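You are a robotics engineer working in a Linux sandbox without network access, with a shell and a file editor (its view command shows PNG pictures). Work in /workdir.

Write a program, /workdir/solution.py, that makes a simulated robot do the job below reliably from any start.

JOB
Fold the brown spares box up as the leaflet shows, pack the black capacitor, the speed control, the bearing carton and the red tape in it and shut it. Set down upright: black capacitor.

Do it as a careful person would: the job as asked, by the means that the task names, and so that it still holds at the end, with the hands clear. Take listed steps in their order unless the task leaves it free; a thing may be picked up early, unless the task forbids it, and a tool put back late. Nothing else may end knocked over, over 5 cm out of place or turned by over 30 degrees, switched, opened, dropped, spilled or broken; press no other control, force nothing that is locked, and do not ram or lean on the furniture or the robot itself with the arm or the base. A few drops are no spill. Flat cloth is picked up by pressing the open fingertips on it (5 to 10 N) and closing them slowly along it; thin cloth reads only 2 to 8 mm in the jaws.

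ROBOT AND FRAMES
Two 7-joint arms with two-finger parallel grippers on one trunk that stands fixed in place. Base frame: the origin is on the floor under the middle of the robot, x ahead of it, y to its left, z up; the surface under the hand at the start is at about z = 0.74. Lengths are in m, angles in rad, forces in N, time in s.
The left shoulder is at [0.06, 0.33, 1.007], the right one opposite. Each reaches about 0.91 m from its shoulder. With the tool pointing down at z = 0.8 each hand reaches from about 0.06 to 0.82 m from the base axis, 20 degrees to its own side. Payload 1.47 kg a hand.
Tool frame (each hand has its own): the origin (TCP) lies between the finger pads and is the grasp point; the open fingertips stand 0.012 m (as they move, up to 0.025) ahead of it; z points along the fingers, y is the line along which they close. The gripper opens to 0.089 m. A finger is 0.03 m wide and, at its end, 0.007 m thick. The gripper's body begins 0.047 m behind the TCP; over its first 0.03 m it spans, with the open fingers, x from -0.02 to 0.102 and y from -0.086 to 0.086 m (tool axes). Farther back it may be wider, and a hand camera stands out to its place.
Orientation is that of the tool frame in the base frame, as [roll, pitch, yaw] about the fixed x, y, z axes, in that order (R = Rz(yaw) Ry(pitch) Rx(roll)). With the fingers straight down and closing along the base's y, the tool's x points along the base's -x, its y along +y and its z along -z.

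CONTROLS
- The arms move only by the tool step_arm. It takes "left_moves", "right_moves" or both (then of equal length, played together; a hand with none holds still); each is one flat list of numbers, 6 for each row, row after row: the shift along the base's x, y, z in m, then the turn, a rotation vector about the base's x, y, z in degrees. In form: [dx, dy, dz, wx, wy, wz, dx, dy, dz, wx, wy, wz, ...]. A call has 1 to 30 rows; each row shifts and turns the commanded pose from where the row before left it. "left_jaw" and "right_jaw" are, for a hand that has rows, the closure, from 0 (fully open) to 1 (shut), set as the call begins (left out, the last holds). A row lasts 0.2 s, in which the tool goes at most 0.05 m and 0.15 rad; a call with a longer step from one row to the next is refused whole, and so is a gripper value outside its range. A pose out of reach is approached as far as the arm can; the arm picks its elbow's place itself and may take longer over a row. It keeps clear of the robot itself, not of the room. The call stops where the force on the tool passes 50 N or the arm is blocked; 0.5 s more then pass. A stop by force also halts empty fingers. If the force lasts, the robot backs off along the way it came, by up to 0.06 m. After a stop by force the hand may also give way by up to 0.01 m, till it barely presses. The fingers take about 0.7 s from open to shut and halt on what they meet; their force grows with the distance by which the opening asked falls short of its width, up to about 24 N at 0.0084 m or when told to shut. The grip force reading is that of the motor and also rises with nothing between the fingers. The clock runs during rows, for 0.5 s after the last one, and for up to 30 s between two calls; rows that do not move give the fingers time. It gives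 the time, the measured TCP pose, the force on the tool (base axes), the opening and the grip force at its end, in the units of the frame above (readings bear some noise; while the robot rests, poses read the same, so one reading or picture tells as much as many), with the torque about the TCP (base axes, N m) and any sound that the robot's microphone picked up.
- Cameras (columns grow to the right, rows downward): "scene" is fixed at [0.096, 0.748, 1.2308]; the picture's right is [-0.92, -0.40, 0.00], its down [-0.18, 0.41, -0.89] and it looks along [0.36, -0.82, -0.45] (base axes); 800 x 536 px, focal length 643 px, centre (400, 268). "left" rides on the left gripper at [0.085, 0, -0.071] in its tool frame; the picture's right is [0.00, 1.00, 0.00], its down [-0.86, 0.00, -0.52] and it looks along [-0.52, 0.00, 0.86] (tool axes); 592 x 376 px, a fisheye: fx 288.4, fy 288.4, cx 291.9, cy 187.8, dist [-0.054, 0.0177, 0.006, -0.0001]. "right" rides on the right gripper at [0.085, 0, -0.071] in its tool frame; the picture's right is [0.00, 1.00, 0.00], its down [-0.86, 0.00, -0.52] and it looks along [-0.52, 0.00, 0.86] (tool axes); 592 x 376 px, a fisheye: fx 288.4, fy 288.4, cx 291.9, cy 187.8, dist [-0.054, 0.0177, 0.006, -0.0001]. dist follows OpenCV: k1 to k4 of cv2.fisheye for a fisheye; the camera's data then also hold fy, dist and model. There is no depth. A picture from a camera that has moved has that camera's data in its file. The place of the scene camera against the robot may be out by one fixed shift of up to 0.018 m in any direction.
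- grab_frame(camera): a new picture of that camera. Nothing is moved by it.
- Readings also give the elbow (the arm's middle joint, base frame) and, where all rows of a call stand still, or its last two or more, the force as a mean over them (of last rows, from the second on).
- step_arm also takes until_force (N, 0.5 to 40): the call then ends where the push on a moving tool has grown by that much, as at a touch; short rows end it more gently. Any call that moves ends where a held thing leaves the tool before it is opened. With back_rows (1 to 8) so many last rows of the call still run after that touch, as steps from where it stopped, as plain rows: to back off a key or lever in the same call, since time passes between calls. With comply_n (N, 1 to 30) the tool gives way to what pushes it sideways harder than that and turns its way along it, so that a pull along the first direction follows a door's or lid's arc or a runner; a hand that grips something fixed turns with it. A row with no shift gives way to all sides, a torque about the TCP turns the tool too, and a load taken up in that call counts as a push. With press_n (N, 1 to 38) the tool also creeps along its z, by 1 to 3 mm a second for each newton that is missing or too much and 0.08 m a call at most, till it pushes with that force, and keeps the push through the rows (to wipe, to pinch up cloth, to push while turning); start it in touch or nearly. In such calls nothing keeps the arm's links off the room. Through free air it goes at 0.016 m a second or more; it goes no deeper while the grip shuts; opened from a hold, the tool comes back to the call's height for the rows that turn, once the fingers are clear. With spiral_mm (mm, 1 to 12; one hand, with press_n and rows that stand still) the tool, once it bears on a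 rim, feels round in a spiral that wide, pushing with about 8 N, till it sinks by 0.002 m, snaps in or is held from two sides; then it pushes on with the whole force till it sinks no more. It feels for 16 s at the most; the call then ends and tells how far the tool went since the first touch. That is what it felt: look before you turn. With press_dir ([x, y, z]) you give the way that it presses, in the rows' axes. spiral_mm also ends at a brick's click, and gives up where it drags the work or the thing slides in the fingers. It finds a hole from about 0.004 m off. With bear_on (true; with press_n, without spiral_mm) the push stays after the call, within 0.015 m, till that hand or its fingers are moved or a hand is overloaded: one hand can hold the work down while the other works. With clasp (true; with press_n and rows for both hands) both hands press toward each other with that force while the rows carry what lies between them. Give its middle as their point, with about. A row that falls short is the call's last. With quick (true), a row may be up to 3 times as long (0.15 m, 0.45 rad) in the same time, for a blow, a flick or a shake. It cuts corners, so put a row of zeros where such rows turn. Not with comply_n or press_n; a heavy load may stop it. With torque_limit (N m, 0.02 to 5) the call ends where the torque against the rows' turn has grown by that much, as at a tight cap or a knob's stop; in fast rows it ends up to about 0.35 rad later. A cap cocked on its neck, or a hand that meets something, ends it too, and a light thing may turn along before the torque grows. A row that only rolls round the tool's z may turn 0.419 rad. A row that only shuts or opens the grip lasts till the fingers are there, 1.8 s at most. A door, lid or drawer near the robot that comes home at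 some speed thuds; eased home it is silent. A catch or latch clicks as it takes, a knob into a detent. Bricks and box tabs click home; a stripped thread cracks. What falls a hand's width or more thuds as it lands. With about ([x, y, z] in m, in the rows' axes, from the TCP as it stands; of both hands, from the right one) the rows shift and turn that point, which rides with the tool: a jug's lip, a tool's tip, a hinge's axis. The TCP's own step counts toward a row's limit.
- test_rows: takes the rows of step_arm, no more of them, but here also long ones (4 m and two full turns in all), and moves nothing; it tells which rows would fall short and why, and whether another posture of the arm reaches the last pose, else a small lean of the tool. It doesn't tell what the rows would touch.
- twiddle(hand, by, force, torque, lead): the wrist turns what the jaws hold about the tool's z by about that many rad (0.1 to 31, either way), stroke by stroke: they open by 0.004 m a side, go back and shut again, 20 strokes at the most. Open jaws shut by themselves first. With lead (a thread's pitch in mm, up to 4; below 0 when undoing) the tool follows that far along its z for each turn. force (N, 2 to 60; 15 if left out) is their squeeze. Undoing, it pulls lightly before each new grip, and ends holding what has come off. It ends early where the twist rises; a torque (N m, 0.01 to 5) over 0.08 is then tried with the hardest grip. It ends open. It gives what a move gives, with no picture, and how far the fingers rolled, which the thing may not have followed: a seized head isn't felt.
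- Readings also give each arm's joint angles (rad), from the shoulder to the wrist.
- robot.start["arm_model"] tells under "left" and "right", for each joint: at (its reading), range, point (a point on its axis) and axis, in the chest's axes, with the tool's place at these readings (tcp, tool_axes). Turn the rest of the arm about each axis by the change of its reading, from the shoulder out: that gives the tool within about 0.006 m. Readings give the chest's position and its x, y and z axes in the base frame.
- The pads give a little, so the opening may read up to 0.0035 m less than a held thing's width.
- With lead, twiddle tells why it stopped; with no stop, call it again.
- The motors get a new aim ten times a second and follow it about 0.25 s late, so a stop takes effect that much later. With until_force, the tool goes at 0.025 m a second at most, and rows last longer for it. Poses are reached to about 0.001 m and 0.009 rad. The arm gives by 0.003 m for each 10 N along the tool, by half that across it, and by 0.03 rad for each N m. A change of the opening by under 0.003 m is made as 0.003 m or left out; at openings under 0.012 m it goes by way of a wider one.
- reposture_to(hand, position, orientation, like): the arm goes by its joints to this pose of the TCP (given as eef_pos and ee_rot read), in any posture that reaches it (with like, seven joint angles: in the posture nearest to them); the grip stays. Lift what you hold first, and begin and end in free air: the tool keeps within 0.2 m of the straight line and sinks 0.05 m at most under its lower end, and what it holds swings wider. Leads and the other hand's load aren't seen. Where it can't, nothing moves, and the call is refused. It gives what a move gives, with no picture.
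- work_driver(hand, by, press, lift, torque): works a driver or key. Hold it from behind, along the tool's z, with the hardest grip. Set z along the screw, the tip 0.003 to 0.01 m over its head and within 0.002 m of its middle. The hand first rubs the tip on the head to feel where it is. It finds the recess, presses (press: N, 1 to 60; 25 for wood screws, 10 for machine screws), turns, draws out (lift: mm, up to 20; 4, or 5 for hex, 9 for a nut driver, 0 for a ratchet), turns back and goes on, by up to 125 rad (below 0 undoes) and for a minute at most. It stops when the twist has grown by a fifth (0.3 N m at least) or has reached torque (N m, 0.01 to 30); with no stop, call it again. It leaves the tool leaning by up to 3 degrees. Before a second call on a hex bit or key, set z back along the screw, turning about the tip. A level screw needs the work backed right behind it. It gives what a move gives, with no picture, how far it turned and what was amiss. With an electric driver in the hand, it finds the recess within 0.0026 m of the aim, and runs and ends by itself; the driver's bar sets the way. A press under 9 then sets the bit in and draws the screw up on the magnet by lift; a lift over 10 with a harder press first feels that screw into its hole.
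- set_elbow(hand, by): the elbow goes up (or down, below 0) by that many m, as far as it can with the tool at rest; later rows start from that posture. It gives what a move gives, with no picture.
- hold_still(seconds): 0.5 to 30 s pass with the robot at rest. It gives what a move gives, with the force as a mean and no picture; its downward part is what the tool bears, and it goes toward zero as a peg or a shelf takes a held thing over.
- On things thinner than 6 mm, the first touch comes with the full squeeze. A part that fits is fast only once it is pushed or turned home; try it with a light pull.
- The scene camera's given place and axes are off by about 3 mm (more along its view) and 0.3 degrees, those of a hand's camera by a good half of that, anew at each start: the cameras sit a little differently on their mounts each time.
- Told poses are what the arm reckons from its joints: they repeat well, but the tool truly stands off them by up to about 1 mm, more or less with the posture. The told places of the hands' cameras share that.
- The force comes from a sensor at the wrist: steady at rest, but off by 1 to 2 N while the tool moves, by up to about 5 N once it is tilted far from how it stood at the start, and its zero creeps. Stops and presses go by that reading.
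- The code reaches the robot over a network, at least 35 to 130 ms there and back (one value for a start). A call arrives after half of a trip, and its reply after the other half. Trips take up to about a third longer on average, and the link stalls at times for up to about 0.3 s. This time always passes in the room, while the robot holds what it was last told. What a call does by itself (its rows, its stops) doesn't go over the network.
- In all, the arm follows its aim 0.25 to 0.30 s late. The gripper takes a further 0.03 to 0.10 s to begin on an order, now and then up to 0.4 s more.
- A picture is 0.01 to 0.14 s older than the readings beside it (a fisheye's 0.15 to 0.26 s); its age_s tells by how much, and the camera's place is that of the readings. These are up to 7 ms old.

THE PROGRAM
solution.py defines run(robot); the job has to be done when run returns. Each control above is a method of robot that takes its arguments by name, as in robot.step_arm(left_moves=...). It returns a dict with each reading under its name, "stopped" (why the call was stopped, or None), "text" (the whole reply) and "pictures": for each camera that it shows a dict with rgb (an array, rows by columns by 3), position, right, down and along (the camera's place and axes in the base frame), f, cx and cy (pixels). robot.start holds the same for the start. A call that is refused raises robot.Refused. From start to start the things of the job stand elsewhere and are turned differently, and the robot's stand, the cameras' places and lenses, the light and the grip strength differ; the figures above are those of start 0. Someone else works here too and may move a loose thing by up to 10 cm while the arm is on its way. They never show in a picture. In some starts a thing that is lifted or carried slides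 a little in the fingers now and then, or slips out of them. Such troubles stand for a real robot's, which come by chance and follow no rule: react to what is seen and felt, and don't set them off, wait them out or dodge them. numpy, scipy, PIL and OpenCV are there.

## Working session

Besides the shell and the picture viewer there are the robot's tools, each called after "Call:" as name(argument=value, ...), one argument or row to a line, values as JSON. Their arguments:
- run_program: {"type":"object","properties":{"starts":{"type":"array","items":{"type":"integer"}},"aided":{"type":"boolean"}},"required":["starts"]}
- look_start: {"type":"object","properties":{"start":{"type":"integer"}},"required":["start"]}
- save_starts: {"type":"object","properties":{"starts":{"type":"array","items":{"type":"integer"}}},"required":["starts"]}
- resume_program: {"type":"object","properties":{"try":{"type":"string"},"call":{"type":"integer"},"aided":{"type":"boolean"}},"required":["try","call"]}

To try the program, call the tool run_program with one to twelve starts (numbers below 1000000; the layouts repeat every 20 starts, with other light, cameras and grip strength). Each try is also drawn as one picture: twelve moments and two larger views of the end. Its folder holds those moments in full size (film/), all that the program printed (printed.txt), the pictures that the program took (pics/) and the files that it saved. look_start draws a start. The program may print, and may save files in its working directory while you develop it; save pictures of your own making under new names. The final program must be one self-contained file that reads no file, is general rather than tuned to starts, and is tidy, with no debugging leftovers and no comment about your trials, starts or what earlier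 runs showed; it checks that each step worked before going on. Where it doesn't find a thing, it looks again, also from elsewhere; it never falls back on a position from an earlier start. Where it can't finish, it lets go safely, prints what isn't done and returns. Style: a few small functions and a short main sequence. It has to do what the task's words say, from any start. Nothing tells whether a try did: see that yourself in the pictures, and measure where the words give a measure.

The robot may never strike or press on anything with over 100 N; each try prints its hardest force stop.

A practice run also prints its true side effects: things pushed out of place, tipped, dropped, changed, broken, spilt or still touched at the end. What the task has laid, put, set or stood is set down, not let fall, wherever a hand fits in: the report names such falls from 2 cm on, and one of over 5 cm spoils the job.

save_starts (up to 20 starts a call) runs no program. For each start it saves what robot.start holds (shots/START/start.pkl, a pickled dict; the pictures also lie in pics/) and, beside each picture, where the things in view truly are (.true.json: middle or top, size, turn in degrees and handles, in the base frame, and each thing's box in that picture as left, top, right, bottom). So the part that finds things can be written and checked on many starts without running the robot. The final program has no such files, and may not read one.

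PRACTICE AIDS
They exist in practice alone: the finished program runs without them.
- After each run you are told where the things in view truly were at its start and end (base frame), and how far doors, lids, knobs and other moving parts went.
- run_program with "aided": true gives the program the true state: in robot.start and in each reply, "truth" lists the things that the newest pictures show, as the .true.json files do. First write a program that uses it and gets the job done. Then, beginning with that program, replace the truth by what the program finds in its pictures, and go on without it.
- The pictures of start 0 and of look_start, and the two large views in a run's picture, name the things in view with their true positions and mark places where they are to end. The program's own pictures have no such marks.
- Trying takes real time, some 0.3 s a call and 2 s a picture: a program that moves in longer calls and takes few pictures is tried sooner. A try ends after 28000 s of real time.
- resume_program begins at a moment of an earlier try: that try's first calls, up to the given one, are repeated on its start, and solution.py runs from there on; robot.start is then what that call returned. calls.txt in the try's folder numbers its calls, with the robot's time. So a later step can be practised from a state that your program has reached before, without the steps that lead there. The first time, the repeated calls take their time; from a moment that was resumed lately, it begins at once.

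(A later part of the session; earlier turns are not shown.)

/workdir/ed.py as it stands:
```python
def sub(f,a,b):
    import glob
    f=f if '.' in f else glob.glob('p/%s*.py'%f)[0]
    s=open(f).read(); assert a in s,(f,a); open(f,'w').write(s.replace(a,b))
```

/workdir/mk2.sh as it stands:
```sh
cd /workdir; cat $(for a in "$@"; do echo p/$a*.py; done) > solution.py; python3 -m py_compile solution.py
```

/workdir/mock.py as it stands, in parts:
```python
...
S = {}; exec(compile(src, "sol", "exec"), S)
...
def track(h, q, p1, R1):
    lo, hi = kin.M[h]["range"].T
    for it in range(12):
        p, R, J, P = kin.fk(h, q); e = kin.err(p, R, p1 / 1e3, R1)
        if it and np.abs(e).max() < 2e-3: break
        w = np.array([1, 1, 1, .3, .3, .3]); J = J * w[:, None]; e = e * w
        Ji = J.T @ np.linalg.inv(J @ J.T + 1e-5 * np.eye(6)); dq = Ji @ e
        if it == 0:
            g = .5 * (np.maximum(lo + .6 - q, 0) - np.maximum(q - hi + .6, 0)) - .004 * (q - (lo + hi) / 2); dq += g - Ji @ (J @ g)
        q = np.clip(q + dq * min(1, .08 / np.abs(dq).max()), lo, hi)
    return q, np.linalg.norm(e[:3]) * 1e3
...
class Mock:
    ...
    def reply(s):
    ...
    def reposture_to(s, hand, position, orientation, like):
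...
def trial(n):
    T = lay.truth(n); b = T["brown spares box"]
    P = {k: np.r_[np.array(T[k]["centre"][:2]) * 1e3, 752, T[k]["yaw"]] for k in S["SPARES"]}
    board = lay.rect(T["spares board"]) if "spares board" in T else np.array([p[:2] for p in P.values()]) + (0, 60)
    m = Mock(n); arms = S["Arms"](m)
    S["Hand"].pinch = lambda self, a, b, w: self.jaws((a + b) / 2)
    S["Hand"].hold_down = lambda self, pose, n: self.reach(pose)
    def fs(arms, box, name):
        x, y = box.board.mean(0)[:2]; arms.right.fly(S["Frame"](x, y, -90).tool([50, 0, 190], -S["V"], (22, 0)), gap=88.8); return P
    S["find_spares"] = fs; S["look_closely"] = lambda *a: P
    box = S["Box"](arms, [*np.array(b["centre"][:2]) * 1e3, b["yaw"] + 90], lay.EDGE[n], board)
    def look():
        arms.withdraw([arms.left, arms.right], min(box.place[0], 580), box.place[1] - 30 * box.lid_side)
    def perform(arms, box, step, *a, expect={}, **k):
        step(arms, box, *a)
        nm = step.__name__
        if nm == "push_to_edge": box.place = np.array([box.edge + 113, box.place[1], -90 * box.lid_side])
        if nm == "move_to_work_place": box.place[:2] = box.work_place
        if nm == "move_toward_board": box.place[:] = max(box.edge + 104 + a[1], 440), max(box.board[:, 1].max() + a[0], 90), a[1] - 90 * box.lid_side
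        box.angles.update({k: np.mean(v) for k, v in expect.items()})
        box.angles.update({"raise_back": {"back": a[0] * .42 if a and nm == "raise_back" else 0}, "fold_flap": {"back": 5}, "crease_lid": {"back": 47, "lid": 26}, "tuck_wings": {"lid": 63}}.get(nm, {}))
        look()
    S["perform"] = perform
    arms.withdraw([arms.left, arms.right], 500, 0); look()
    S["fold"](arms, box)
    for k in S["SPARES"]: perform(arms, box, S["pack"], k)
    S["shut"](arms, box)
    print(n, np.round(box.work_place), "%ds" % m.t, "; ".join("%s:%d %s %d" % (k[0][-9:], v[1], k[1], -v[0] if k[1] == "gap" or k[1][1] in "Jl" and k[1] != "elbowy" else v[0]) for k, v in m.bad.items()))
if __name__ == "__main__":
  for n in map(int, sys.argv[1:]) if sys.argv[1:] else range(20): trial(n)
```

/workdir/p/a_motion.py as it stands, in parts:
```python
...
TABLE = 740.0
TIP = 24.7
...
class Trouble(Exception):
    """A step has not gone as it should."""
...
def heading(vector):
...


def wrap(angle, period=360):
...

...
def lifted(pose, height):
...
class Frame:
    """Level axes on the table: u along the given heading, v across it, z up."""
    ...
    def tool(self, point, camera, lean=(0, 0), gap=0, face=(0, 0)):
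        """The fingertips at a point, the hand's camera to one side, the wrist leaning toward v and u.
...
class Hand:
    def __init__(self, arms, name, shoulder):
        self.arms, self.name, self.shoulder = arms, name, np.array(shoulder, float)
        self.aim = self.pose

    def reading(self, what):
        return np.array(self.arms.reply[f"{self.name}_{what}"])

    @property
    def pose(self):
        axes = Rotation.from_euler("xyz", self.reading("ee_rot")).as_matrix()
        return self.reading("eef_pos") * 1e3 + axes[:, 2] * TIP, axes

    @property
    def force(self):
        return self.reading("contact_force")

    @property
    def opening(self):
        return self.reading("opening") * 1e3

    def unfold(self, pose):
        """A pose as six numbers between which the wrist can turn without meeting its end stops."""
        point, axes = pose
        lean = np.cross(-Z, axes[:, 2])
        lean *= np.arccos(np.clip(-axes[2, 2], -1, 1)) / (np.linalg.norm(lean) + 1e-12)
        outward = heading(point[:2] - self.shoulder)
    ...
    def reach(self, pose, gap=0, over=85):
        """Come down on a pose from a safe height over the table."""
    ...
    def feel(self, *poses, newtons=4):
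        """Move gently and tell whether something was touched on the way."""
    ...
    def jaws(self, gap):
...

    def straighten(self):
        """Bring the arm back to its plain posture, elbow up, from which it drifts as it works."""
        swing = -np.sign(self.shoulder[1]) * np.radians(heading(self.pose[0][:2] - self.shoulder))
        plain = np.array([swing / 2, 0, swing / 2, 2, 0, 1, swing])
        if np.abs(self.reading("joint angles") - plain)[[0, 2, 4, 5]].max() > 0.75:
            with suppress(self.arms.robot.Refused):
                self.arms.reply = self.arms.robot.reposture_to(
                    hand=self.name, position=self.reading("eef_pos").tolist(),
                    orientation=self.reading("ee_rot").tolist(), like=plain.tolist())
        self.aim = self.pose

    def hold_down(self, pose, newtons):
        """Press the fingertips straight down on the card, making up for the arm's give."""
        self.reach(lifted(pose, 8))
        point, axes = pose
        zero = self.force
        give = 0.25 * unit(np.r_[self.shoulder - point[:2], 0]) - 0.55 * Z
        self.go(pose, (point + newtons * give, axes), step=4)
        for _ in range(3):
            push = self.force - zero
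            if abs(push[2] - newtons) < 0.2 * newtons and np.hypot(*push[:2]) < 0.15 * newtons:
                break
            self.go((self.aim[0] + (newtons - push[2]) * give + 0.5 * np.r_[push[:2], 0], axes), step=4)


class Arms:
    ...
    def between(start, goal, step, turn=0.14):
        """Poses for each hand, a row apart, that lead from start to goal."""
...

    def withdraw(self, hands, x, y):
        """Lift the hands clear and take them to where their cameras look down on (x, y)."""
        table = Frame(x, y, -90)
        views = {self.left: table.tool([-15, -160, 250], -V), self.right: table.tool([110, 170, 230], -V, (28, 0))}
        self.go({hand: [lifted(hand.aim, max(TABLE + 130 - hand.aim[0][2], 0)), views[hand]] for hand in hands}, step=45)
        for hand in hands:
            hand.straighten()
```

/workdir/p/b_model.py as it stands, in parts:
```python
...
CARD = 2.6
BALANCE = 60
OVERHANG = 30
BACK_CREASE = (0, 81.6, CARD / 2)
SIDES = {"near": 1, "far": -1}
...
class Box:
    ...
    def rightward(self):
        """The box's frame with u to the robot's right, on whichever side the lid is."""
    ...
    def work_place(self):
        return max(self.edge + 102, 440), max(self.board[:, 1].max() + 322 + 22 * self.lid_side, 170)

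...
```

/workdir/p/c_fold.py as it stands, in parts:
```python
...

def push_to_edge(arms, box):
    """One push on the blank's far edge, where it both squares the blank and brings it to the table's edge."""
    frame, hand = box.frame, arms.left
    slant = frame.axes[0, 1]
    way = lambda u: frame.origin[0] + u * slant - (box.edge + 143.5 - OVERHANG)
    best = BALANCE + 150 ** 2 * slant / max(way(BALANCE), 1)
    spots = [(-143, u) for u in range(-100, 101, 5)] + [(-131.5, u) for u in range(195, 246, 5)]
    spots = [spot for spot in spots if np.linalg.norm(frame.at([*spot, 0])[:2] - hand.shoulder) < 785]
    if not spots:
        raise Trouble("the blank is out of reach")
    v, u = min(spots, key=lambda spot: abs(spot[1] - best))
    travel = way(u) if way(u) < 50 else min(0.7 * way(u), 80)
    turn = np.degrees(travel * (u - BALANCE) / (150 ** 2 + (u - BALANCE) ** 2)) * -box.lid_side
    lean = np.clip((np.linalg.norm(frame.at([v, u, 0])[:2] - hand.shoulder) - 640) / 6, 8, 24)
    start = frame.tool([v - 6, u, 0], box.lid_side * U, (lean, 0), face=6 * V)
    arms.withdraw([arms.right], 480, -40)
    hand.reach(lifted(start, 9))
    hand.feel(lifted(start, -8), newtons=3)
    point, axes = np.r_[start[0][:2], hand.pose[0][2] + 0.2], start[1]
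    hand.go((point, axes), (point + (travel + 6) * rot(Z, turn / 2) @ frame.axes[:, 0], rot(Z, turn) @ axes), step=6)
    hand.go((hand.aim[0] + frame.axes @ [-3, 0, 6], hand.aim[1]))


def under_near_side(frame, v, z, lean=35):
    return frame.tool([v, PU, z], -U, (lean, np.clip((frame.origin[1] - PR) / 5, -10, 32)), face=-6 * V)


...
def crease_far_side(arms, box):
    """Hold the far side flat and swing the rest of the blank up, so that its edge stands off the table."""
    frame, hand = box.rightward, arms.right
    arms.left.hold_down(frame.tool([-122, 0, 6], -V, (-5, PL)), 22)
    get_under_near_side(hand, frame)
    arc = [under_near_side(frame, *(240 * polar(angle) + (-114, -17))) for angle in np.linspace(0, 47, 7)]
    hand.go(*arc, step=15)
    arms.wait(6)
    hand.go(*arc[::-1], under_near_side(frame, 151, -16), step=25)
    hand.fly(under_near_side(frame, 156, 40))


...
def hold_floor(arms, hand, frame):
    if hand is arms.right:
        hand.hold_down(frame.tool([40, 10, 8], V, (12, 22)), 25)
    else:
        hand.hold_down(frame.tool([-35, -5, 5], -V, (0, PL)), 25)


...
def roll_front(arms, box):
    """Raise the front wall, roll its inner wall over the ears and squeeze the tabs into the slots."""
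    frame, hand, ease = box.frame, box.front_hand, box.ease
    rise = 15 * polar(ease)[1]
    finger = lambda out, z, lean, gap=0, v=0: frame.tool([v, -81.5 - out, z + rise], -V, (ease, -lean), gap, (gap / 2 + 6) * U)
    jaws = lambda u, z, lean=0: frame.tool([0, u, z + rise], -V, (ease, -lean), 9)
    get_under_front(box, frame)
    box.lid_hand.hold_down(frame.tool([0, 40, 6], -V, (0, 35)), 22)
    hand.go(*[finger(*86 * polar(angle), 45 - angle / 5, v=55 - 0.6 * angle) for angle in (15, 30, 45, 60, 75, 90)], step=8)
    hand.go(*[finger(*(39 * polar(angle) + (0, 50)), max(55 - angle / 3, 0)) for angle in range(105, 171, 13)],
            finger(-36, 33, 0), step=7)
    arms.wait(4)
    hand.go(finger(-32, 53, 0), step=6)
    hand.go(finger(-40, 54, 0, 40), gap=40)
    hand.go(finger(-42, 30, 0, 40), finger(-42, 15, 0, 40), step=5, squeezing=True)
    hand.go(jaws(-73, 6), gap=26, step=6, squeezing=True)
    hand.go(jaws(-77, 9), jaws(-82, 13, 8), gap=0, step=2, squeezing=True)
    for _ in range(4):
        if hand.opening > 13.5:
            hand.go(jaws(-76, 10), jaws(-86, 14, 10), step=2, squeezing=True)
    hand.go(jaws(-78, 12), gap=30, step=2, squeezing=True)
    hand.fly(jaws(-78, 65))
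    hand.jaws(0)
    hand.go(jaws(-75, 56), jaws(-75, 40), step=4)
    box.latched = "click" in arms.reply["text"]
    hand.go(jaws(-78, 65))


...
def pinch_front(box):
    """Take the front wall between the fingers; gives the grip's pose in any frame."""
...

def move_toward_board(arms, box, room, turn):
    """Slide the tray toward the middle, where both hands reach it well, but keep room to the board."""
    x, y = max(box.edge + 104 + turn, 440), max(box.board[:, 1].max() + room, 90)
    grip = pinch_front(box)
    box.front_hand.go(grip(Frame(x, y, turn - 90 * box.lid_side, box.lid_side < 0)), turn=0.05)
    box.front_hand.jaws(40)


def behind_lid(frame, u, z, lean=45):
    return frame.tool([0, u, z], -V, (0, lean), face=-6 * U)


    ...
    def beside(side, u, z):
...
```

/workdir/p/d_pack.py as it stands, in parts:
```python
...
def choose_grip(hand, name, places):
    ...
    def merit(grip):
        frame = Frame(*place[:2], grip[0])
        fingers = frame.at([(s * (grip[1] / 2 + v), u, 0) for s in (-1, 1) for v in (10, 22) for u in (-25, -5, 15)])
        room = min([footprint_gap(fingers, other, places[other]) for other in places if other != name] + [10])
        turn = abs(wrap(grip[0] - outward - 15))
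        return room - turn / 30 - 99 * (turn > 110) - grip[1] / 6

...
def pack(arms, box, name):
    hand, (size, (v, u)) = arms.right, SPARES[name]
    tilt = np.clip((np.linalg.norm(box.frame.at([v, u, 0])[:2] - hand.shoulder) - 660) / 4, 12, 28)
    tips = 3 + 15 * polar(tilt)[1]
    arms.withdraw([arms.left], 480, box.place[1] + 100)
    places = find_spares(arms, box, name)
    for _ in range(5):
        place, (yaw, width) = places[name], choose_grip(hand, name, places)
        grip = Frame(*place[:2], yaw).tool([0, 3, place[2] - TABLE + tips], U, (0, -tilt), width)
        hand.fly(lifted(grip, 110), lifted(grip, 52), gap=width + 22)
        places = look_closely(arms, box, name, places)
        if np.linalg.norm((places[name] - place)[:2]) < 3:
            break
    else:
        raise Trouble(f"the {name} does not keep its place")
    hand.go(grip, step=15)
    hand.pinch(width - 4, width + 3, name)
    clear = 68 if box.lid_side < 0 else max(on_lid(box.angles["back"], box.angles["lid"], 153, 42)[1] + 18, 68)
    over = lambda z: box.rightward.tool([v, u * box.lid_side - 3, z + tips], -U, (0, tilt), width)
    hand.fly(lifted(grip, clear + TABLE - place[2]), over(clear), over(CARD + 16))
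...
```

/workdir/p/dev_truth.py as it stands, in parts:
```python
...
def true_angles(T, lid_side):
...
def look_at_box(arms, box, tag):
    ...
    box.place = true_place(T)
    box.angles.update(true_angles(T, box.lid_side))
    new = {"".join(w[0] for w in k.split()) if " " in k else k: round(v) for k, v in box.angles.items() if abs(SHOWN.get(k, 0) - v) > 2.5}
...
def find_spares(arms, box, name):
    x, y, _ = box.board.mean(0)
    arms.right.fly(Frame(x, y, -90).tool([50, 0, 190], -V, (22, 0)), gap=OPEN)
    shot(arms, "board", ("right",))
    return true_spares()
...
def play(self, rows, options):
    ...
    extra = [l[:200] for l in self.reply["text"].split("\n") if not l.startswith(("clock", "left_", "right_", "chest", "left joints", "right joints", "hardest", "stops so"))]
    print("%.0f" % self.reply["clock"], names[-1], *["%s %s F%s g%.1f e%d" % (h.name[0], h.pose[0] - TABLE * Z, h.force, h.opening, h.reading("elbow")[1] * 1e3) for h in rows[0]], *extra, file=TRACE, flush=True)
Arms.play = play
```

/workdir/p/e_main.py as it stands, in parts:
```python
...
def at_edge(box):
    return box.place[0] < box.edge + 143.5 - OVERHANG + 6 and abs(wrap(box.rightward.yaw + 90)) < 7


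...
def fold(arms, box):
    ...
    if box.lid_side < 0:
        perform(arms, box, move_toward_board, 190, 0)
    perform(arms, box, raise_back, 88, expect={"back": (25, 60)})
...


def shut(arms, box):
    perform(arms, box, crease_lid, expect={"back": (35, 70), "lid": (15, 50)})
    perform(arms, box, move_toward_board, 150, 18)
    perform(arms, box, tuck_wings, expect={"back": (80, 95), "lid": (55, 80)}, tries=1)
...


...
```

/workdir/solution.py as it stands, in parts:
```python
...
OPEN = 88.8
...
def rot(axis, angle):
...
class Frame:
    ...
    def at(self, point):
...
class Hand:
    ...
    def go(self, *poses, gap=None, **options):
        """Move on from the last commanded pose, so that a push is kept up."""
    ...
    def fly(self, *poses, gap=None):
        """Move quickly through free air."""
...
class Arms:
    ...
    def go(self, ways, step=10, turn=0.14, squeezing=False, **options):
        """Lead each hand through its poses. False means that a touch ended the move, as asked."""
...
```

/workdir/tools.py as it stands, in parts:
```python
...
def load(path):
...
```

```bash
cd /workdir && python3 - <<'E'
from ed import sub
sub('c_','''    return frame.tool([v, PU, z], -U, (lean, np.clip((frame.origin[1] - PR) / 5, -10, 32)), face=-6 * V)''',
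'''    """The farther left the blank lies, the more the right hand leans away from under the left arm."""
    return frame.tool([v, 25, z], -U, (lean, np.clip(frame.origin[1] / 5 - 37, -10, 30)), face=-6 * V)''')
sub('c_','[-122, 0, 6], -V, (-5, PL)','[-122, 15, 6], -V, (-5, -27)')
sub('c_','[-35, -5, 5], -V, (0, PL)','[-35, 5, 5], -V, (0, -27)')
s=open('p/c_fold.py').read()
a=s.index('def push_to_edge'); b=s.index('def under_near_side')
s=s[:a]+'''def push_to_edge(arms, box):
    """One push on the blank's far edge, where it both squares the blank and brings it to the table's edge."""
    frame, hand = box.frame, arms.left
    distance = lambda spot: np.linalg.norm(frame.at([*spot, 0])[:2] - hand.shoulder)
    missing, askew = box.wanted_overhang - box.overhang, frame.axes[0, 1]

    def outcome(spot, travel):
        turn = travel * (spot[1] - BALANCE) / (DRAG ** 2 + (spot[1] - BALANCE) ** 2)
        return turn, (missing - travel + turn * (spot[1] - 25 * box.lid_side)) ** 2 + (90 * (askew - turn)) ** 2

    spots = [(-92, -160), (-80, 303)] + [(-143, u) for u in range(-100, 101, 10)] + [(-131.5, u) for u in (195, 220, 245)]
    pushes = [(spot, travel) for spot in spots if distance(spot) < 780 for travel in range(3, 80)]
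    if not pushes:
        raise Trouble("the blank is out of reach")
    (v, u), travel = min(pushes, key=lambda push: outcome(*push)[1])
    turn = -box.lid_side * np.degrees(outcome((v, u), travel)[0])
    point, axes = frame.tool([v - 7, u, 0], box.lid_side * U, (np.clip((distance((v, u)) - 630) / 6, 8, 25), 0), face=6 * V)
    arms.withdraw([arms.right], 480, -40)
    hand.reach((point + 9 * Z, axes))
    hand.feel((point - 8 * Z, axes), newtons=3)
    point[2] = hand.pose[0][2] + 0.2
    hand.go((point, axes), (point + (travel + 7) * rot(Z, turn / 2) @ frame.axes[:, 0], rot(Z, turn) @ axes), step=6)
    hand.go((hand.aim[0] + frame.axes @ [-3, 0, 6], hand.aim[1]))


'''+s[b:]
open('p/c_fold.py','w').write(s)
sub('b_model','''BALANCE = 60
OVERHANG = 30
''','''BALANCE, DRAG = 60, 180  # the flat blank's centre of friction and how far its friction spreads
''')
sub('b_model','''    @property
    def work_place''','''    @property
    def overhang(self):
        """How far the flat near side stands out over the table's edge."""
        return self.edge - self.rightward.at([143.5, 25, 0])[0]

    @property
    def wanted_overhang(self):
        return np.clip((self.edge - 170) / 3, 20, 35)

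    @property
    def work_place''')
sub('e_','''    return box.place[0] < box.edge + 143.5 - OVERHANG + 6 and abs(wrap(box.rightward.yaw + 90)) < 7''','''    return box.overhang > 0.5 * box.wanted_overhang + 7''')
sub('c_','''    finger = lambda out, z, lean, gap=0, v=0: frame.tool([v, -81.5 - out, z + rise], -V, (ease, -lean), gap, (gap / 2 + 6) * U)''',
'''    finger = lambda out, z, lean, gap=0, v=0: frame.tool(
        [v, -81.5 - out, z + rise], -V, (ease * max(1 - lean / 25, 0), -lean), gap, (gap / 2 + 6) * U)''')
sub('a_','''    def withdraw(self, hands, x, y):
        """Lift the hands clear and take them to where their cameras look down on (x, y)."""
        table = Frame(x, y, -90)
        views = {self.left: table.tool([-15, -160, 250], -V), self.right: table.tool([110, 170, 230], -V, (28, 0))}''','''    def withdraw(self, hands, x, y):
        """Lift the hands clear and take them to where their cameras look down on (x, y)."""
        table = Frame(np.clip(x, 440, 580), y, -90)
        views = {self.left: table.tool([-15, -150, 250], -V), self.right: table.tool([90, 200, 230], -V, (24, 0))}''')
sub('mock.py','min(box.place[0], 580), box.place[1] - 30 * box.lid_side','*box.place[:2]')
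sub('p/dev_truth.py','min(box.place[0], 580), box.place[1] - 30 * box.lid_side','*box.place[:2]')
sub('mock.py','box.edge + 113,','box.edge + 143.5 - box.wanted_overhang,')
E
(python3 mock.py 0 1 2 3 4 5 6 7 8 9 > /tmp/a.txt &  python3 mock.py 10 11 12 13 14 15 16 17 18 19 > /tmp/b.txt; wait); cat /tmp/a.txt /tmp/b.txt | sed 's/look:85 /L /g' | cut -c1-420
```

```text
0 [440 170] 551s trial:96 elbowy 467; ork_place:388 rJ6 23; _far_side:403 rJ6 14; L rJ6 14; fold_ear:417 rJ6 14; fold_ear:418 llim4 6; fold_ear:421 gap 27; L gap 26; oll_front:444 rJ6 6; fold_wing:523 elbowy 453; L elbowy 452; aise_back:500 elbowy 478; pack:639 elbowy 463; pack:653 rlim1 0; pack:653 rSHORT 17; L rlim1 5; L rrepost 173; pack:649 rJ6 17; uck_wings:581 elbowy 559; _lid_shut:602 gap 24
1 [442. 216.] 558s fold_ear:418 llim4 7; fold_ear:419 gap 16; L gap 26; oll_front:444 rJ6 9; L rJ6 -139; fold_wing:523 elbowy 581; fold_wing:524 rJ6 -82; L elbowy 574; L rlim1 0; L rSHORT 71; L rrepost 259; uck_wings:581 elbowy 525; _lid_shut:602 gap 25
2 [532. 172.] 561s near_side:373 gap 17; fold_ear:419 gap 13; L gap 26; fold_wing:524 elbowy 433; L elbowy 432; L rrepost 91; uck_wings:581 rlim7 0; uck_wings:583 lfar 635
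3 [480 170] 558s trial:96 elbowy 510; near_side:373 gap 24; _far_side:403 rJ6 14; L rJ6 23; fold_ear:417 rJ6 16; fold_ear:419 gap 19; L gap 26; oll_front:444 rJ6 17; fold_wing:523 elbowy 490; L elbowy 484; aise_back:500 elbowy 504; L rrepost 97; uck_wings:581 rlim7 0; _lid_shut:602 gap 29
4 [552. 272.] 555s fold_ear:419 gap -3; L gap 9; L rrepost 76; fold_wing:519 lfar 643; L lfar 643
5 [440 170] 553s trial:96 elbowy 470; _far_side:403 rJ6 16; L rJ6 14; fold_ear:417 rJ6 15; fold_ear:418 llim4 5; fold_ear:421 gap 25; L gap 26; oll_front:444 rJ6 6; fold_wing:523 elbowy 445; L elbowy 477; aise_back:500 elbowy 471; L rrepost 119; rease_lid:563 elbowy 543; rease_lid:561 rJ6 19; rease_lid:561 rlim1 0; rease_lid:561 rSHORT 5; uck_wings:581 elbowy 491; _lid_shut:602 gap 25
6 [552 170] 564s fold_ear:419 gap 11; L gap 26; L rrepost 86; pack:649 rJ6 8; uck_wings:581 rlim7 0; uck_wings:583 lfar 648; uck_wings:583 lSHORT 3
7 [502. 194.] 531s fold_ear:419 gap 5; L gap 20; _lid_shut:602 gap 25
8 [440 170] 555s trial:96 elbowy 456; fold_ear:418 llim4 5; fold_ear:421 gap 25; L elbowy 493; L rrepost 204; fold_ear:417 rJ6 7; L rJ6 16; L gap 26; oll_front:444 rJ6 9; fold_wing:520 elbowy 537; fold_wing:523 rlim4 14; fold_wing:521 rJ6 -16; aise_back:500 elbowy 517; aise_back:496 rJ6 24; pack:653 elbowy 531; pack:653 rlim1 0; pack:653 rSHORT 116; L rlim1 0; pack:649 rJ6 23; L rSHORT 96; uck_wings:581 elbowy 554; _
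9 [440. 223.] 557s fold_ear:418 llim4 7; fold_ear:419 gap 14; L gap 26; oll_front:444 rJ6 9; L rJ6 -140; fold_wing:523 elbowy 577; fold_wing:524 rJ6 -80; L elbowy 570; L rlim1 0; L rSHORT 85; L rrepost 258; pack:639 elbowy 456; pack:649 rJ6 19; uck_wings:581 elbowy 564; _lid_shut:602 gap 24
10 [487. 270.] 571s fold_ear:419 gap -2; L gap 12; oll_front:444 rJ6 24; fold_wing:524 elbowy 462; L elbowy 461; L rrepost 112; pack:650 rJ6 15; uck_wings:581 rlim7 4
11 [487 170] 559s trial:96 elbowy 590; trial:96 rlim7 0; trial:96 rSHORT 4; fold_ear:419 gap 20; fold_ear:417 rJ6 20; L gap 26; oll_front:444 rJ6 17; fold_wing:524 elbowy 465; L elbowy 464; aise_back:500 elbowy 486; L rrepost 84; uck_wings:581 rlim7 0
12 [487. 214.] 560s trial:96 elbowy 412; fold_ear:419 gap 10; L gap 25; oll_front:444 rJ6 20; fold_wing:520 elbowy 500; fold_wing:520 rJ6 -25; L elbowy 493; L rrepost 106; pack:639 elbowy 435; pack:649 rJ6 9; uck_wings:581 rlim7 0
13 [440. 221.] 559s fold_ear:418 llim4 7; fold_ear:419 gap 16; L gap 26; oll_front:444 rJ6 9; L rJ6 -140; fold_wing:523 elbowy 578; fold_wing:524 rJ6 -81; L elbowy 571; L rlim1 0; L rSHORT 81; L rrepost 259; uck_wings:581 elbowy 497; _lid_shut:602 gap 25
14 [440. 176.] 549s trial:96 elbowy 452; h_to_edge:340 lJ6 24; _far_side:364 gap 19; L gap 19; near_side:371 gap 23; _far_side:403 rJ6 19; fold_ear:417 rJ6 16; fold_ear:418 llim4 4; fold_ear:419 gap 22; oll_front:444 rJ6 6; L rJ6 14; fold_wing:523 elbowy 459; L elbowy 478; aise_back:500 elbowy 480; pack:639 elbowy 462; pack:649 rJ6 18; L rrepost 186; pack:653 rlim1 0; pack:653 rSHORT 122; L rSHORT 107; L rlim1 0; rea
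15 [440 170] 548s trial:96 elbowy 465; _far_side:403 rJ6 22; fold_ear:417 rJ6 13; L rJ6 22; L gap 26; fold_ear:418 llim4 5; fold_ear:421 gap 25; pack:643 elbowy 507; pack:649 rJ6 15; L elbowy 521; pack:653 rlim1 0; pack:653 rSHORT 5; L rrepost 136; rease_lid:557 elbowy 418; uck_wings:581 elbowy 416; _lid_shut:602 gap 20
16 [440. 187.] 554s trial:96 elbowy 417; L rrepost 187; _far_side:403 rJ6 16; fold_ear:417 rJ6 16; fold_ear:418 llim4 5; fold_ear:419 gap 20; L gap 26; oll_front:444 rJ6 7; L rJ6 15; fold_wing:523 elbowy 507; fold_wing:522 rJ6 13; L elbowy 496; aise_back:500 elbowy 507; aise_back:496 rJ6 21; pack:649 rJ6 17; pack:643 elbowy 536; pack:653 rlim1 0; pack:653 rSHORT 121; L rSHORT 92; L rlim1 0; uck_wings:581 elbowy 547; 
17 [492. 234.] 570s fold_ear:419 gap 5; L gap 20; oll_front:444 rJ6 22; fold_wing:523 elbowy 486; fold_wing:522 rJ6 23; L elbowy 482; L rrepost 85; pack:649 rJ6 6; uck_wings:581 rlim7 13
18 [487. 195.] 569s trial:96 elbowy 428; h_to_edge:336 elbowy 422; L elbowy 487; fold_ear:419 gap 18; L gap 26; oll_front:444 rJ6 19; fold_wing:523 elbowy 492; L rrepost 101; pack:650 rJ6 24; _lid_shut:602 gap 29
19 [440 170] 551s ork_place:388 rJ6 24; _far_side:403 rJ6 19; fold_ear:417 rJ6 16; fold_ear:418 llim4 6; fold_ear:421 gap 27; L rJ6 14; L gap 26; oll_front:444 rJ6 6; fold_wing:524 elbowy 437; L elbowy 476; aise_back:500 elbowy 462; pack:639 elbowy 466; L rrepost 118; pack:649 rJ6 14; rease_lid:563 elbowy 542; rease_lid:561 rJ6 21; rease_lid:561 rlim1 0; rease_lid:561 rSHORT 8; uck_wings:581 elbowy 511; _lid_shut:602
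```

```bash
cd /workdir && cat > /tmp/t.py <<'E'
import sys; sys.path.insert(0,'.')
from mock import *
np.set_printoptions(suppress=True, precision=2, linewidth=200)
p,R=S["Frame"](537,177,-90).tool([110,170,230],-S["V"],(28,0)); p=p-24.7*R[:,2]
q=np.array([0.8,0,0,1.8,0,1,.7])
for _ in range(4): q,e=track("right",q,p,R)
print(q)
L=kin.pickle.load(open('runs/043_start6/ik.pkl','rb'))
q=L[0][1]
for i,((p,R),q1,e) in enumerate(L[1:47]):
    for _ in range(3): q,e=track("right",q,p-24.7*R[:,2],R)
    if i%5==0: print(q,q1)
E
python3 /tmp/t.py
```

```text
[ 0.78 -0.15  0.1   2.25 -0.52  0.78  1.21]
[-0.1  -0.89  0.64  2.73  0.41  0.76  0.21] [-0.1  -0.9   0.64  2.73  0.41  0.76  0.22]
[-0.48 -0.56  1.24  2.27  0.28  0.72  0.63] [-0.48 -0.57  1.24  2.27  0.29  0.73  0.62]
[-0.45 -0.39  1.35  2.29  0.13  0.51  0.33] [-0.46 -0.41  1.35  2.29  0.15  0.51  0.31]
[-0.69 -0.27  1.66  2.28 -0.09  0.29  0.05] [-0.68 -0.29  1.66  2.28 -0.05  0.29  0.03]
[-1.12 -0.37  2.15  2.27 -0.09  0.02 -0.26] [-1.12 -0.38  2.15  2.28 -0.07  0.02 -0.27]
[-1.71 -0.38  2.66  2.15 -0.05  0.03 -0.44] [-1.72 -0.38  2.67  2.15 -0.07  0.03 -0.42]
[-1.53 -0.32  2.5   2.08  0.55  0.3  -1.01] [-1.81 -0.27  2.78  2.1   0.3   0.26 -0.84]
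[-1.06 -0.25  1.97  2.18  0.26  0.42 -0.29] [-1.42 -0.14  2.33  2.19 -0.04  0.4  -0.08]
[-0.6  -0.37  1.45  2.23  0.24  0.58  0.21] [-1.28  0.06  2.19  2.21 -0.49  0.63  0.73]
[-0.51 -0.61  1.26  2.27  0.35  0.73  0.58] [-1.41  0.21  2.35  2.24 -0.73  0.88  1.35]
```

```bash
cd /workdir && python3 - <<'E'
from ed import sub
sub('mock.py','g = .5 * (np.maximum(lo + .6 - q, 0) - np.maximum(q - hi + .6, 0)) - .004','g = .3 * (np.maximum(lo + .5 - q, 0) - np.maximum(q - hi + .5, 0)) - .003')
s=open('p/a_motion.py').read()
a=s.index('    def straighten'); b=s.index('    def hold_down')
s=s[:a]+'''    def straighten(self, pose):
        """Take the arm's plain posture, elbow up, if it has drifted from that."""
        point, axes = pose
        swing = -np.sign(self.shoulder[1]) * np.radians(heading(point[:2] - self.shoulder))
        plain = np.array([swing, 0.2, 0, 2, 0, 1, swing])
        if np.abs(self.reading("joint angles") - plain)[[0, 2, 4, 6]].max() > 0.6:
            with suppress(self.arms.robot.Refused):
                self.arms.reply = self.arms.robot.reposture_to(
                    hand=self.name, position=((point - TIP * axes[:, 2]) / 1e3).tolist(),
                    orientation=Rotation.from_matrix(axes).as_euler("xyz").tolist(), like=plain.tolist())
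        self.aim = self.pose

    def view(self, x, y):
        """The pose, to this hand's side of (x, y), from which its camera looks down on that place."""
        return Frame(np.clip(x, 440, 580), y, -90).tool([-15, 190 if self.name == "right" else -150, 240], -V)

'''+s[b:]
a=s.index('    def withdraw')
s=s[:a]+'''    def withdraw(self, hands, x, y):
        """Lift the hands clear and take them to where their cameras look down on (x, y)."""
        self.go({hand: [lifted(hand.aim, max(TABLE + 130 - hand.aim[0][2], 0)), hand.view(x, y)] for hand in hands}, step=45)
        for hand in hands:
            hand.straighten(hand.aim)
'''
open('p/a_motion.py','w').write(s)
sub('mock.py','    arms.withdraw([arms.left, arms.right], 500, 0); look()','    for h in (arms.left, arms.right): h.straighten(h.view(500, 50))\n    look()')
sub('b_model','''        return max(self.edge + 102, 440), max(self.board[:, 1].max() + 322 + 22 * self.lid_side, 170)''','''        x = max(self.edge + 102, 450)
        return x, max(self.board[:, 1].max() + 322 + 22 * self.lid_side, 500 - 0.6 * x)''')
sub('c_','frame.tool([40, 10, 8], V, (12, 22))','frame.tool([40, 10, 8], V, (HV, HU))')
sub('c_','frame.tool([0, 40, 6], -V, (0, 35))','frame.tool([0, 45, 7], -V, (-10, 25))')
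sub('mock.py','if __name__ ==','S.update(HV=0, HU=22)\nif __name__ ==')
E
cat > mall.sh <<'E'
cd /workdir; export OMP_NUM_THREADS=1 OPENBLAS_NUM_THREADS=1
(python3 mock.py ${1:-0 1 2 3 4 5 6 7 8 9} > /tmp/a.txt &  python3 mock.py ${2:-10 11 12 13 14 15 16 17 18 19} > /tmp/b.txt; wait); cat /tmp/a.txt /tmp/b.txt | sed 's/look:[0-9]* /L /g' | cut -c1-360
E
sh mall.sh "0 2 4 6" "10 14 15 12"
```

```text
0 [450. 230.] 549s ork_place:392 rJ6 22; fold_ear:422 llim4 11; fold_ear:423 gap -12; L gap 1; pack:643 elbowy 453; pack:654 rJ6 18; L rrepost 82; uck_wings:585 elbowy 446; _lid_shut:606 gap 23
2 [532. 181.] 552s near_side:377 gap 18; fold_ear:423 gap -13; L gap 1; L rrepost 66; uck_wings:585 rlim7 0; uck_wings:587 lfar 635
4 [552. 272.] 542s trial:97 rSHORT 13; trial:97 rfar 648; h_to_edge:340 rSHORT 227; h_to_edge:340 rfar 648; h_to_edge:340 rlim4 0; L rSHORT 303; L rlim4 0; L rfar 648; _far_side:363 rlim4 0; _far_side:365 rSHORT 331; _far_side:363 rlim2 0; near_side:377 rJ6 12; ork_place:392 rfar 644; fold_ear:423 gap -31; L gap 1; fold_wing:523 lfar 643; L lfar 643
6 [552. 169.] 546s fold_ear:423 gap -13; L gap 1; pack:653 rJ6 9; uck_wings:585 rlim7 0; uck_wings:587 lfar 648; uck_wings:587 lSHORT 3
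10 [487. 270.] 555s trial:97 rSHORT 47; trial:97 rfar 648; h_to_edge:340 rSHORT 43; h_to_edge:340 rfar 648; _far_side:367 rJ6 14; L rfar 635; near_side:377 rJ6 11; L rJ6 24; fold_ear:423 gap -25; L gap -14; L rrepost 73; ard_board:485 gap 0; uck_wings:585 rlim7 0
14 [450. 230.] 543s h_to_edge:344 lJ6 20; _far_side:368 gap 19; L gap 1; near_side:375 gap 23; ork_place:392 rJ6 22; fold_ear:422 llim4 11; fold_ear:423 gap -14; pack:654 rJ6 16; pack:647 elbowy 444; pack:657 rSHORT 4; L rrepost 92; uck_wings:585 elbowy 504; _lid_shut:606 gap 23
15 [450. 230.] 550s fold_ear:423 gap -9; L gap 1; fold_ear:422 llim4 11; pack:642 lrepost 62; pack:653 rJ6 14; pack:647 elbowy 483; L rrepost 122; _lid_shut:606 gap 20
12 [487. 214.] 549s fold_ear:423 gap -15; L gap 1; pack:643 elbowy 449; L rrepost 103; pack:653 rJ6 13; uck_wings:585 rlim7 0
```

```bash
cd /workdir && python3 - <<'E'
from ed import sub
sub('a_','''        return Frame(np.clip(x, 440, 580), y, -90).tool([-15, 190 if self.name == "right" else -150, 240], -V)''','''        y = min(y - 190, 40) if self.name == "right" else y + 150
        return Frame(np.clip(x, 470, 560), y, -90).tool([0, 0, 240], -V, (8, 0))''')
sub('c_','frame.tool([40, 10, 8], V, (HV, HU))','frame.tool([H[0], H[1], 8], V, (H[2], H[3]))')
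sub('mock.py','HV=0, HU=22','H=(40,10,12,22)')
E
cat > scan2.py <<'E'
from mock import *
S["Hand"].hold_down = lambda self, pose, n: self.reach(pose)
for H in eval(sys.argv[1]):
    S.update(H=H); out = []
    for st, a in (("fold_far_side", ()), ("fold_ear", (1,-1)), ("fold_ear", (-1,-1)), ("fold_ear", (-1,1))):
      o = []
      for x, y in [(450,230),(552,169),(552,272),(487,270)]:
        m = Mock(6); arms = S["Arms"](m)
        box = S["Box"](arms, [x, y, -90], 0, np.zeros((1,2)))
        for h in (arms.left, arms.right): h.straighten(h.view(x, y))
        exec("def perform(): S[st](arms, box, *a); arms.withdraw([arms.left, arms.right], x, y)"); perform()
        g = lambda k, d: min([-v[0] for kk, v in m.bad.items() if kk[1] == k] + [d])
        o.append((g("gap", 30), g("rJ6", 25), g("rfar", 0), g("rlim7", 15)))
      out.append("%3d/%3d/%d/%d " % tuple(np.min(o, 0)))
    print(H, *out)
E
export OMP_NUM_THREADS=1; (python3 scan2.py "[(40,10,12,22),(55,10,12,22),(55,10,20,10),(55,10,25,0)]" & python3 scan2.py "[(55,30,25,0),(55,30,20,10),(55,30,30,-5),(55,40,10,25)]"; wait)
```

```text
(40, 10, 12, 22)  30/ 19/0/15   23/ 19/0/15   30/ 19/0/15   -3/ 19/0/15 
(55, 10, 12, 22)  30/ 17/0/15   26/ 17/0/15   30/ 17/0/15    6/ 17/0/15 
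(55, 10, 20, 10)  30/ 25/0/15   13/ 25/0/15   30/ 25/0/15   -5/ 25/0/15 
(55, 10, 25, 0)  30/ 25/0/15   -2/ 25/0/15   30/ 25/0/15   -9/ 25/0/15 
(55, 30, 25, 0)  30/ 25/0/15   16/ 25/0/15   30/ 25/0/15    0/ 25/0/15 
(55, 30, 20, 10)  30/ 25/0/15   30/ 25/0/15   30/ 25/0/15    6/ 25/0/15 
(55, 30, 30, -5)  30/ 25/0/15   -3/ 25/0/15   30/ 25/0/15    6/ 25/0/15 
(55, 40, 10, 25)  30/  5/0/15   30/  5/0/15   30/  5/0/15   30/  5/0/15 
```

```bash
cd /workdir && python3 - <<'E'
from ed import sub
sub('c_','lean = 10 if hand is arms.right else -10','lean = 10 if hand is arms.right else -22')
E
export OMP_NUM_THREADS=1; (python3 scan2.py "[(50,25,18,12),(50,25,17,15)]" & python3 scan2.py "[(55,30,20,13),(50,20,15,17)]"; wait)
```

```text
(55, 30, 20, 13)  30/ 25/0/15   30/ 25/0/15   30/ 25/0/15   30/ 25/0/15 
(50, 20, 15, 17)  30/ 25/0/15   30/ 25/0/15   30/ 25/0/15   23/ 25/0/15 
(50, 25, 18, 12)  30/ 25/0/15   30/ 25/0/15   30/ 25/0/15   21/ 25/0/15 
(50, 25, 17, 15)  30/ 25/0/15   30/ 25/0/15   30/ 25/0/15   26/ 25/0/15 
```

```bash
cd /workdir && python3 - <<'E'
from ed import sub
sub('c_','frame.tool([H[0], H[1], 8], V, (H[2], H[3]))','frame.tool([50, 25, 9], V, (19, 14))')
sub('mock.py','S.update(H=(40,10,12,22))\n','')
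sub('mock.py','h.straighten(h.view(500, 50))','h.straighten(h.view(500, 120))')
E
sh mall.sh "0 2 4 6" "10 14 15 12"; sed -n 640,660p solution.py >/dev/null; sh mk2.sh a_ b_model c_ d_ e_; sed -n '644p;648p;654,658p' solution.py
```

```text
0 [450. 230.] 548s ork_place:393 rJ6 22; fold_wing:529 elbowy 428; L elbowy 427; pack:644 elbowy 491; pack:654 rJ6 24; L rrepost 114; L gap 19; uck_wings:586 elbowy 470; _lid_shut:607 gap 23
2 [532. 181.] 551s near_side:378 gap 18; L rrepost 61; uck_wings:586 rlim7 0; uck_wings:588 lfar 635
4 [552. 272.] 544s _far_side:368 rJ6 21; near_side:378 rJ6 20; fold_ear:424 gap 29; fold_wing:524 lfar 643; L lfar 643; pack:643 lrepost 63; _lid_shut:607 gap 27
6 [552. 169.] 545s pack:654 rJ6 8; ard_board:484 lSHORT 3; uck_wings:586 rlim7 0; uck_wings:588 lfar 648; uck_wings:588 lSHORT 3
10 [487. 270.] 552s _far_side:368 rJ6 24; near_side:378 rJ6 19; L rrepost 103; uck_wings:586 rlim7 0
14 [450. 230.] 542s h_to_edge:345 lJ6 20; _far_side:369 gap 19; L gap 19; near_side:376 gap 23; ork_place:393 rJ6 22; fold_wing:529 elbowy 424; L elbowy 423; pack:654 rJ6 19; pack:648 elbowy 480; L rrepost 131; uck_wings:586 elbowy 535; _lid_shut:607 gap 23
15 [450. 230.] 548s pack:643 lrepost 65; pack:644 elbowy 475; pack:654 rJ6 14; L rrepost 135; pack:658 rlim1 8; _lid_shut:607 gap 20
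12 [487. 214.] 550s L rrepost 94; pack:644 elbowy 461; pack:654 rJ6 8; uck_wings:586 rlim7 0
    places = find_spares(arms, box, name)
        hand.fly(lifted(grip, 110), lifted(grip, 52), gap=width + 22)
    hand.go(grip, step=15)
    hand.pinch(width - 4, width + 3, name)
    clear = 68 if box.lid_side < 0 else max(on_lid(box.angles["back"], box.angles["lid"], 153, 42)[1] + 18, 68)
    over = lambda z: box.rightward.tool([v, u * box.lid_side - 3, z + tips], -U, (0, tilt), width)
    hand.fly(lifted(grip, clear + TABLE - place[2]), over(clear), over(CARD + 16))
```

```bash
cd /workdir && python3 - <<'E'
from ed import sub
sub('c_','''        hand.fly(beside(side, start[0], 175), gap=0)''','''        point, axes = beside(side, start[0], 175)
        hand.fly((hand.aim[0], axes), (point, axes), gap=0)''')
E
cat > scan3.py <<'E'
from mock import *
S["Hand"].hold_down = lambda self, pose, n: self.reach(pose)
ls = int(sys.argv[1])
for turn, y in eval(sys.argv[2]):
    out = []
    for x in (460, 500, 554):
        m = Mock(6); arms = S["Arms"](m)
        box = S["Box"](arms, [x, y, turn - 90 * ls], 0, np.zeros((1,2))); box.angles.update(back=47, lid=26)
        for h in (arms.left, arms.right): h.straighten(h.view(x, y))
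        exec("def perform(): S['tuck_wings'](arms, box); arms.withdraw([arms.left, arms.right], x, y)"); perform()
        B = {}
        for k, v in m.bad.items(): B[k[1]] = max(B.get(k[1], -1e9), v[0])
        out.append(",".join("%s%d" % (k, v if k[1] in "fS" or k == "elbowy" else -v) for k, v in B.items()))
    print(ls, turn, y, " | ".join(out))
E
export OMP_NUM_THREADS=1; A="[(t,y) for t in (0,10,18) for y in (100,160,220,270)]"; (python3 scan3.py 1 "$A" >/tmp/a.txt & python3 scan3.py -1 "$A" > /tmp/b.txt; wait); cat /tmp/a.txt /tmp/b.txt
```

```text
1 0 100 elbowy434 | gap28 | lfar640,gap27
1 0 160 gap19 | gap18 | gap18
1 0 220 gap10 | gap9 | gap10
1 0 270 gap3 | gap4,rfar635 | gap4,rfar648,rSHORT340,rlim40,rlim20
1 10 100 elbowy417 |  | rlim78,lfar638
1 10 160  |  | 
1 10 220 gap22 | gap22 | gap21
1 10 270 gap13 | gap13 | gap14,rfar636
1 18 100 rlim711 | rlim70 | rlim70
1 18 160  | rlim78 | rlim70
1 18 220  |  | 
1 18 270 gap23 | gap24 | gap24
-1 0 100 gap20 | gap17 | gap15
-1 0 160 gap11 | gap9 | gap8
-1 0 220 gap4 | gap3 | rfar645,gap3
-1 0 270 gap0,rfar648 | gap6,rfar648,rSHORT14 | rfar648,rSHORT50
-1 10 100  |  | gap29
-1 10 160 gap25 | gap22 | gap19
-1 10 220 gap14 | gap12 | gap11
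-1 10 270 gap7 | rfar638,gap6 | rfar648,rSHORT293,gap19,rlim40
-1 18 100  | rlim712 | rlim79
-1 18 160  |  | 
-1 18 220 gap25 | gap24 | gap21
-1 18 270 gap15 | gap15 | rfar647,gap14
```

```bash
cd /workdir && python3 - <<'E'
from ed import sub
s=open('p/c_fold.py').read()
a=s.index('def move_toward_board'); b=s.index('def behind_lid')
s=s[:a]+'''def move_to_middle(arms, box):
    """Slide the tray to where both hands reach its sides, but keep room to the board."""
    x, y = max(box.edge + 108, 460), max(box.board[:, 1].max() + 195, 155)
    grip = pinch_front(box)
    box.front_hand.go(grip(Frame(x, y, 14 - 90 * box.lid_side, box.lid_side < 0)), turn=0.05)
    box.front_hand.jaws(40)


'''+s[b:]
open('p/c_fold.py','w').write(s)
sub('e_','perform(arms, box, move_toward_board, 190, 0)','perform(arms, box, move_to_middle)')
sub('e_','    perform(arms, box, move_toward_board, 150, 18)','    if box.lid_side > 0:\n        perform(arms, box, move_to_middle)')
sub('mock.py','''if nm == "move_toward_board": box.place[:] = max(box.edge + 104 + a[1], 440), max(box.board[:, 1].max() + a[0], 90), a[1] - 90 * box.lid_side''','''if nm == "move_to_middle": box.place[:] = max(box.edge + 108, 460), max(box.board[:, 1].max() + 195, 155), 14 - 90 * box.lid_side''')
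sub('mock.py','''        x, y = box.board.mean(0)[:2]; arms.right.fly(S["Frame"](x, y, -90).tool([50, 0, 190], -S["V"], (22, 0)), gap=88.8); return P''','''        return P''')
sub('d_','- 660) / 4, 12, 28)','- 690) / 3.5, 8, 27)')
sub('d_','''        turn = abs(wrap(grip[0] - outward - 15))
        return room - turn / 30 - 99 * (turn > 110) - grip[1] / 6''','''        turn = abs(wrap(grip[0] - outward - 35))
        return room - turn / 30 - 99 * (turn > 92) - grip[1] / 6''')
sub('d_','''    for _ in range(5):
        place, (yaw''','''    out = places[name][:2] - hand.shoulder
    hand.fly(Frame(*hand.shoulder, heading(out)).tool([0, 520, 170], U))
    for _ in range(5):
        place, (yaw''')
sub('d_','hand.fly(lifted(grip, 110), lifted(grip, 52), gap=width + 22)','hand.fly(lifted(grip, 52), gap=width + 22)')
sub('d_','    arms.withdraw([arms.left], 480, box.place[1] + 100)','    arms.withdraw([arms.left], 480, box.place[1] + 130)')
sub('p/dev_truth.py','''    arms.withdraw([arms.left, arms.right], 500, 0)
''','''    for h in (arms.left, arms.right):
        h.straighten(h.view(500, 0 if h is arms.right else 150))
    print("J", arms.left.reading("joint angles"), arms.right.reading("joint angles"))
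''')
sub('p/dev_truth.py','''    x, y, _ = box.board.mean(0)
    arms.right.fly(Frame(x, y, -90).tool([50, 0, 190], -V, (22, 0)), gap=OPEN)
''','''    x, y, _ = box.board.mean(0)
    if name == "speed control": arms.right.fly(Frame(0.4 * x + 330, y, -90).tool([0, 0, 190], -V, ((x - 430) / 10, 0)), gap=OPEN)
''')
sub('p/dev_truth.py','''    box.angles.update(true_angles(T, box.lid_side))''','''    import sys
    box.angles.update({k: np.mean(v) + .123 for k, v in sys._getframe(1).f_locals.get("expect", {}).items()})
    box.angles.update(true_angles(T, box.lid_side))''')
sub('p/dev_truth.py','''"%s %s F%s g%.1f e%d" % (h.name[0], h.pose[0] - TABLE * Z, h.force, h.opening, h.reading("elbow")[1] * 1e3)''','''"%s %s F%s g%.1f e%d J%s" % (h.name[0], h.pose[0] - TABLE * Z, h.force, h.opening, h.reading("elbow")[1] * 1e3, h.reading("joint angles"))''')
open('p/dev_truth.py','a').write('''
_run = run
def run(robot):
    import traceback
    try: _run(robot)
    except Exception as e: print("FAIL", repr(e)[:200], *["%s:%d" % (f.name, f.lineno) for f in traceback.extract_tb(e.__traceback__)][3:])
''')
sub('a_','''            yielded = re.search(r"row (\\d+) .*held thing left", self.reply["text"])
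            if yielded and squeezing:
                rows = rows[int(yielded[1]) - 1:]
                rows[:1] = self.between({hand: hand.aim for hand in ways}, rows[0], 20)
            elif stopped and "until_force" in options and not yielded:
                return False
            elif stopped or "out of reach" in self.reply["text"]:
                raise Trouble(stopped or "a pose is out of reach")
            else:
                rows = rows[30:]
''','''            yielded = re.search(r"row (\\d+) .*held thing left", self.reply["text"])
            short = re.search(r"out of reach.*?row (\\d+)", self.reply["text"])
            if yielded and squeezing:
                rows = rows[int(yielded[1]) - 1:]
            elif stopped and "until_force" in options and not yielded:
                return False
            elif stopped:
                raise Trouble(stopped)
            elif short and any(np.linalg.norm(hand.pose[0] - pose[0]) > 12 for hand, pose in rows[int(short[1]) - 1].items()):
                raise Trouble("a pose is out of reach")
            else:
                rows = rows[int(short[1]) if short else 30:]
            if rows and (yielded or short):
                rows[:1] = self.between({hand: hand.aim for hand in ways}, rows[0], 45)
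''')
E
sh mall.sh
```

```text
0 [450. 230.] 538s ork_place:397 rJ6 22; fold_wing:533 elbowy 428; L elbowy 427
1 [450. 230.] 534s fold_wing:533 elbowy 419; L elbowy 419
2 [532. 181.] 536s near_side:382 gap 18
3 [480. 212.] 537s near_side:382 gap 26
4 [552. 272.] 539s _far_side:372 rJ6 21; near_side:382 rJ6 20; fold_ear:428 gap 29; pack:648 lrepost 64; pack:665 rfar 643; L rfar 648; L rlim4 0; L rSHORT 262; pack:665 rSHORT 273; pack:651 rlim4 0; rease_lid:566 rSHORT 252; rease_lid:566 rlim4 0; uck_wings:593 rSHORT 275; uck_wings:591 rlim4 0; _lid_shut:614 rSHORT 267; _lid_shut:609 rlim4 0
5 [450. 230.] 537s fold_wing:533 elbowy 424; L elbowy 423
6 [552. 169.] 535s to_middle:488 lSHORT 3; uck_wings:591 rlim7 13
7 [502. 199.] 523s L lrepost 75; uck_wings:593 gap 28
8 [450. 230.] 539s fold_wing:533 elbowy 420; L elbowy 420; uck_wings:591 elbowy 422
9 [450. 230.] 533s fold_wing:533 elbowy 421; L elbowy 420
10 [487. 270.] 537s _far_side:372 rJ6 24; near_side:382 rJ6 19; pack:662 rJ6 20
11 [487. 208.] 535s 
12 [487. 214.] 532s 
13 [450. 230.] 534s fold_wing:533 elbowy 416; L elbowy 416
14 [450. 230.] 532s h_to_edge:349 lJ6 20; _far_side:373 gap 19; L gap 20; near_side:380 gap 23; ork_place:397 rJ6 22; fold_wing:533 elbowy 424; L elbowy 423
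15 [450. 230.] 539s pack:648 lrepost 62
16 [450. 230.] 533s fold_wing:533 elbowy 423; L elbowy 423; pack:661 rJ6 23; uck_wings:591 elbowy 418
17 [492. 234.] 539s _far_side:372 rJ6 22; near_side:382 rJ6 17
18 [487. 208.] 538s 
19 [450. 230.] 538s ork_place:397 rJ6 20; fold_wing:533 elbowy 429; L elbowy 429; uck_wings:591 elbowy 420
```

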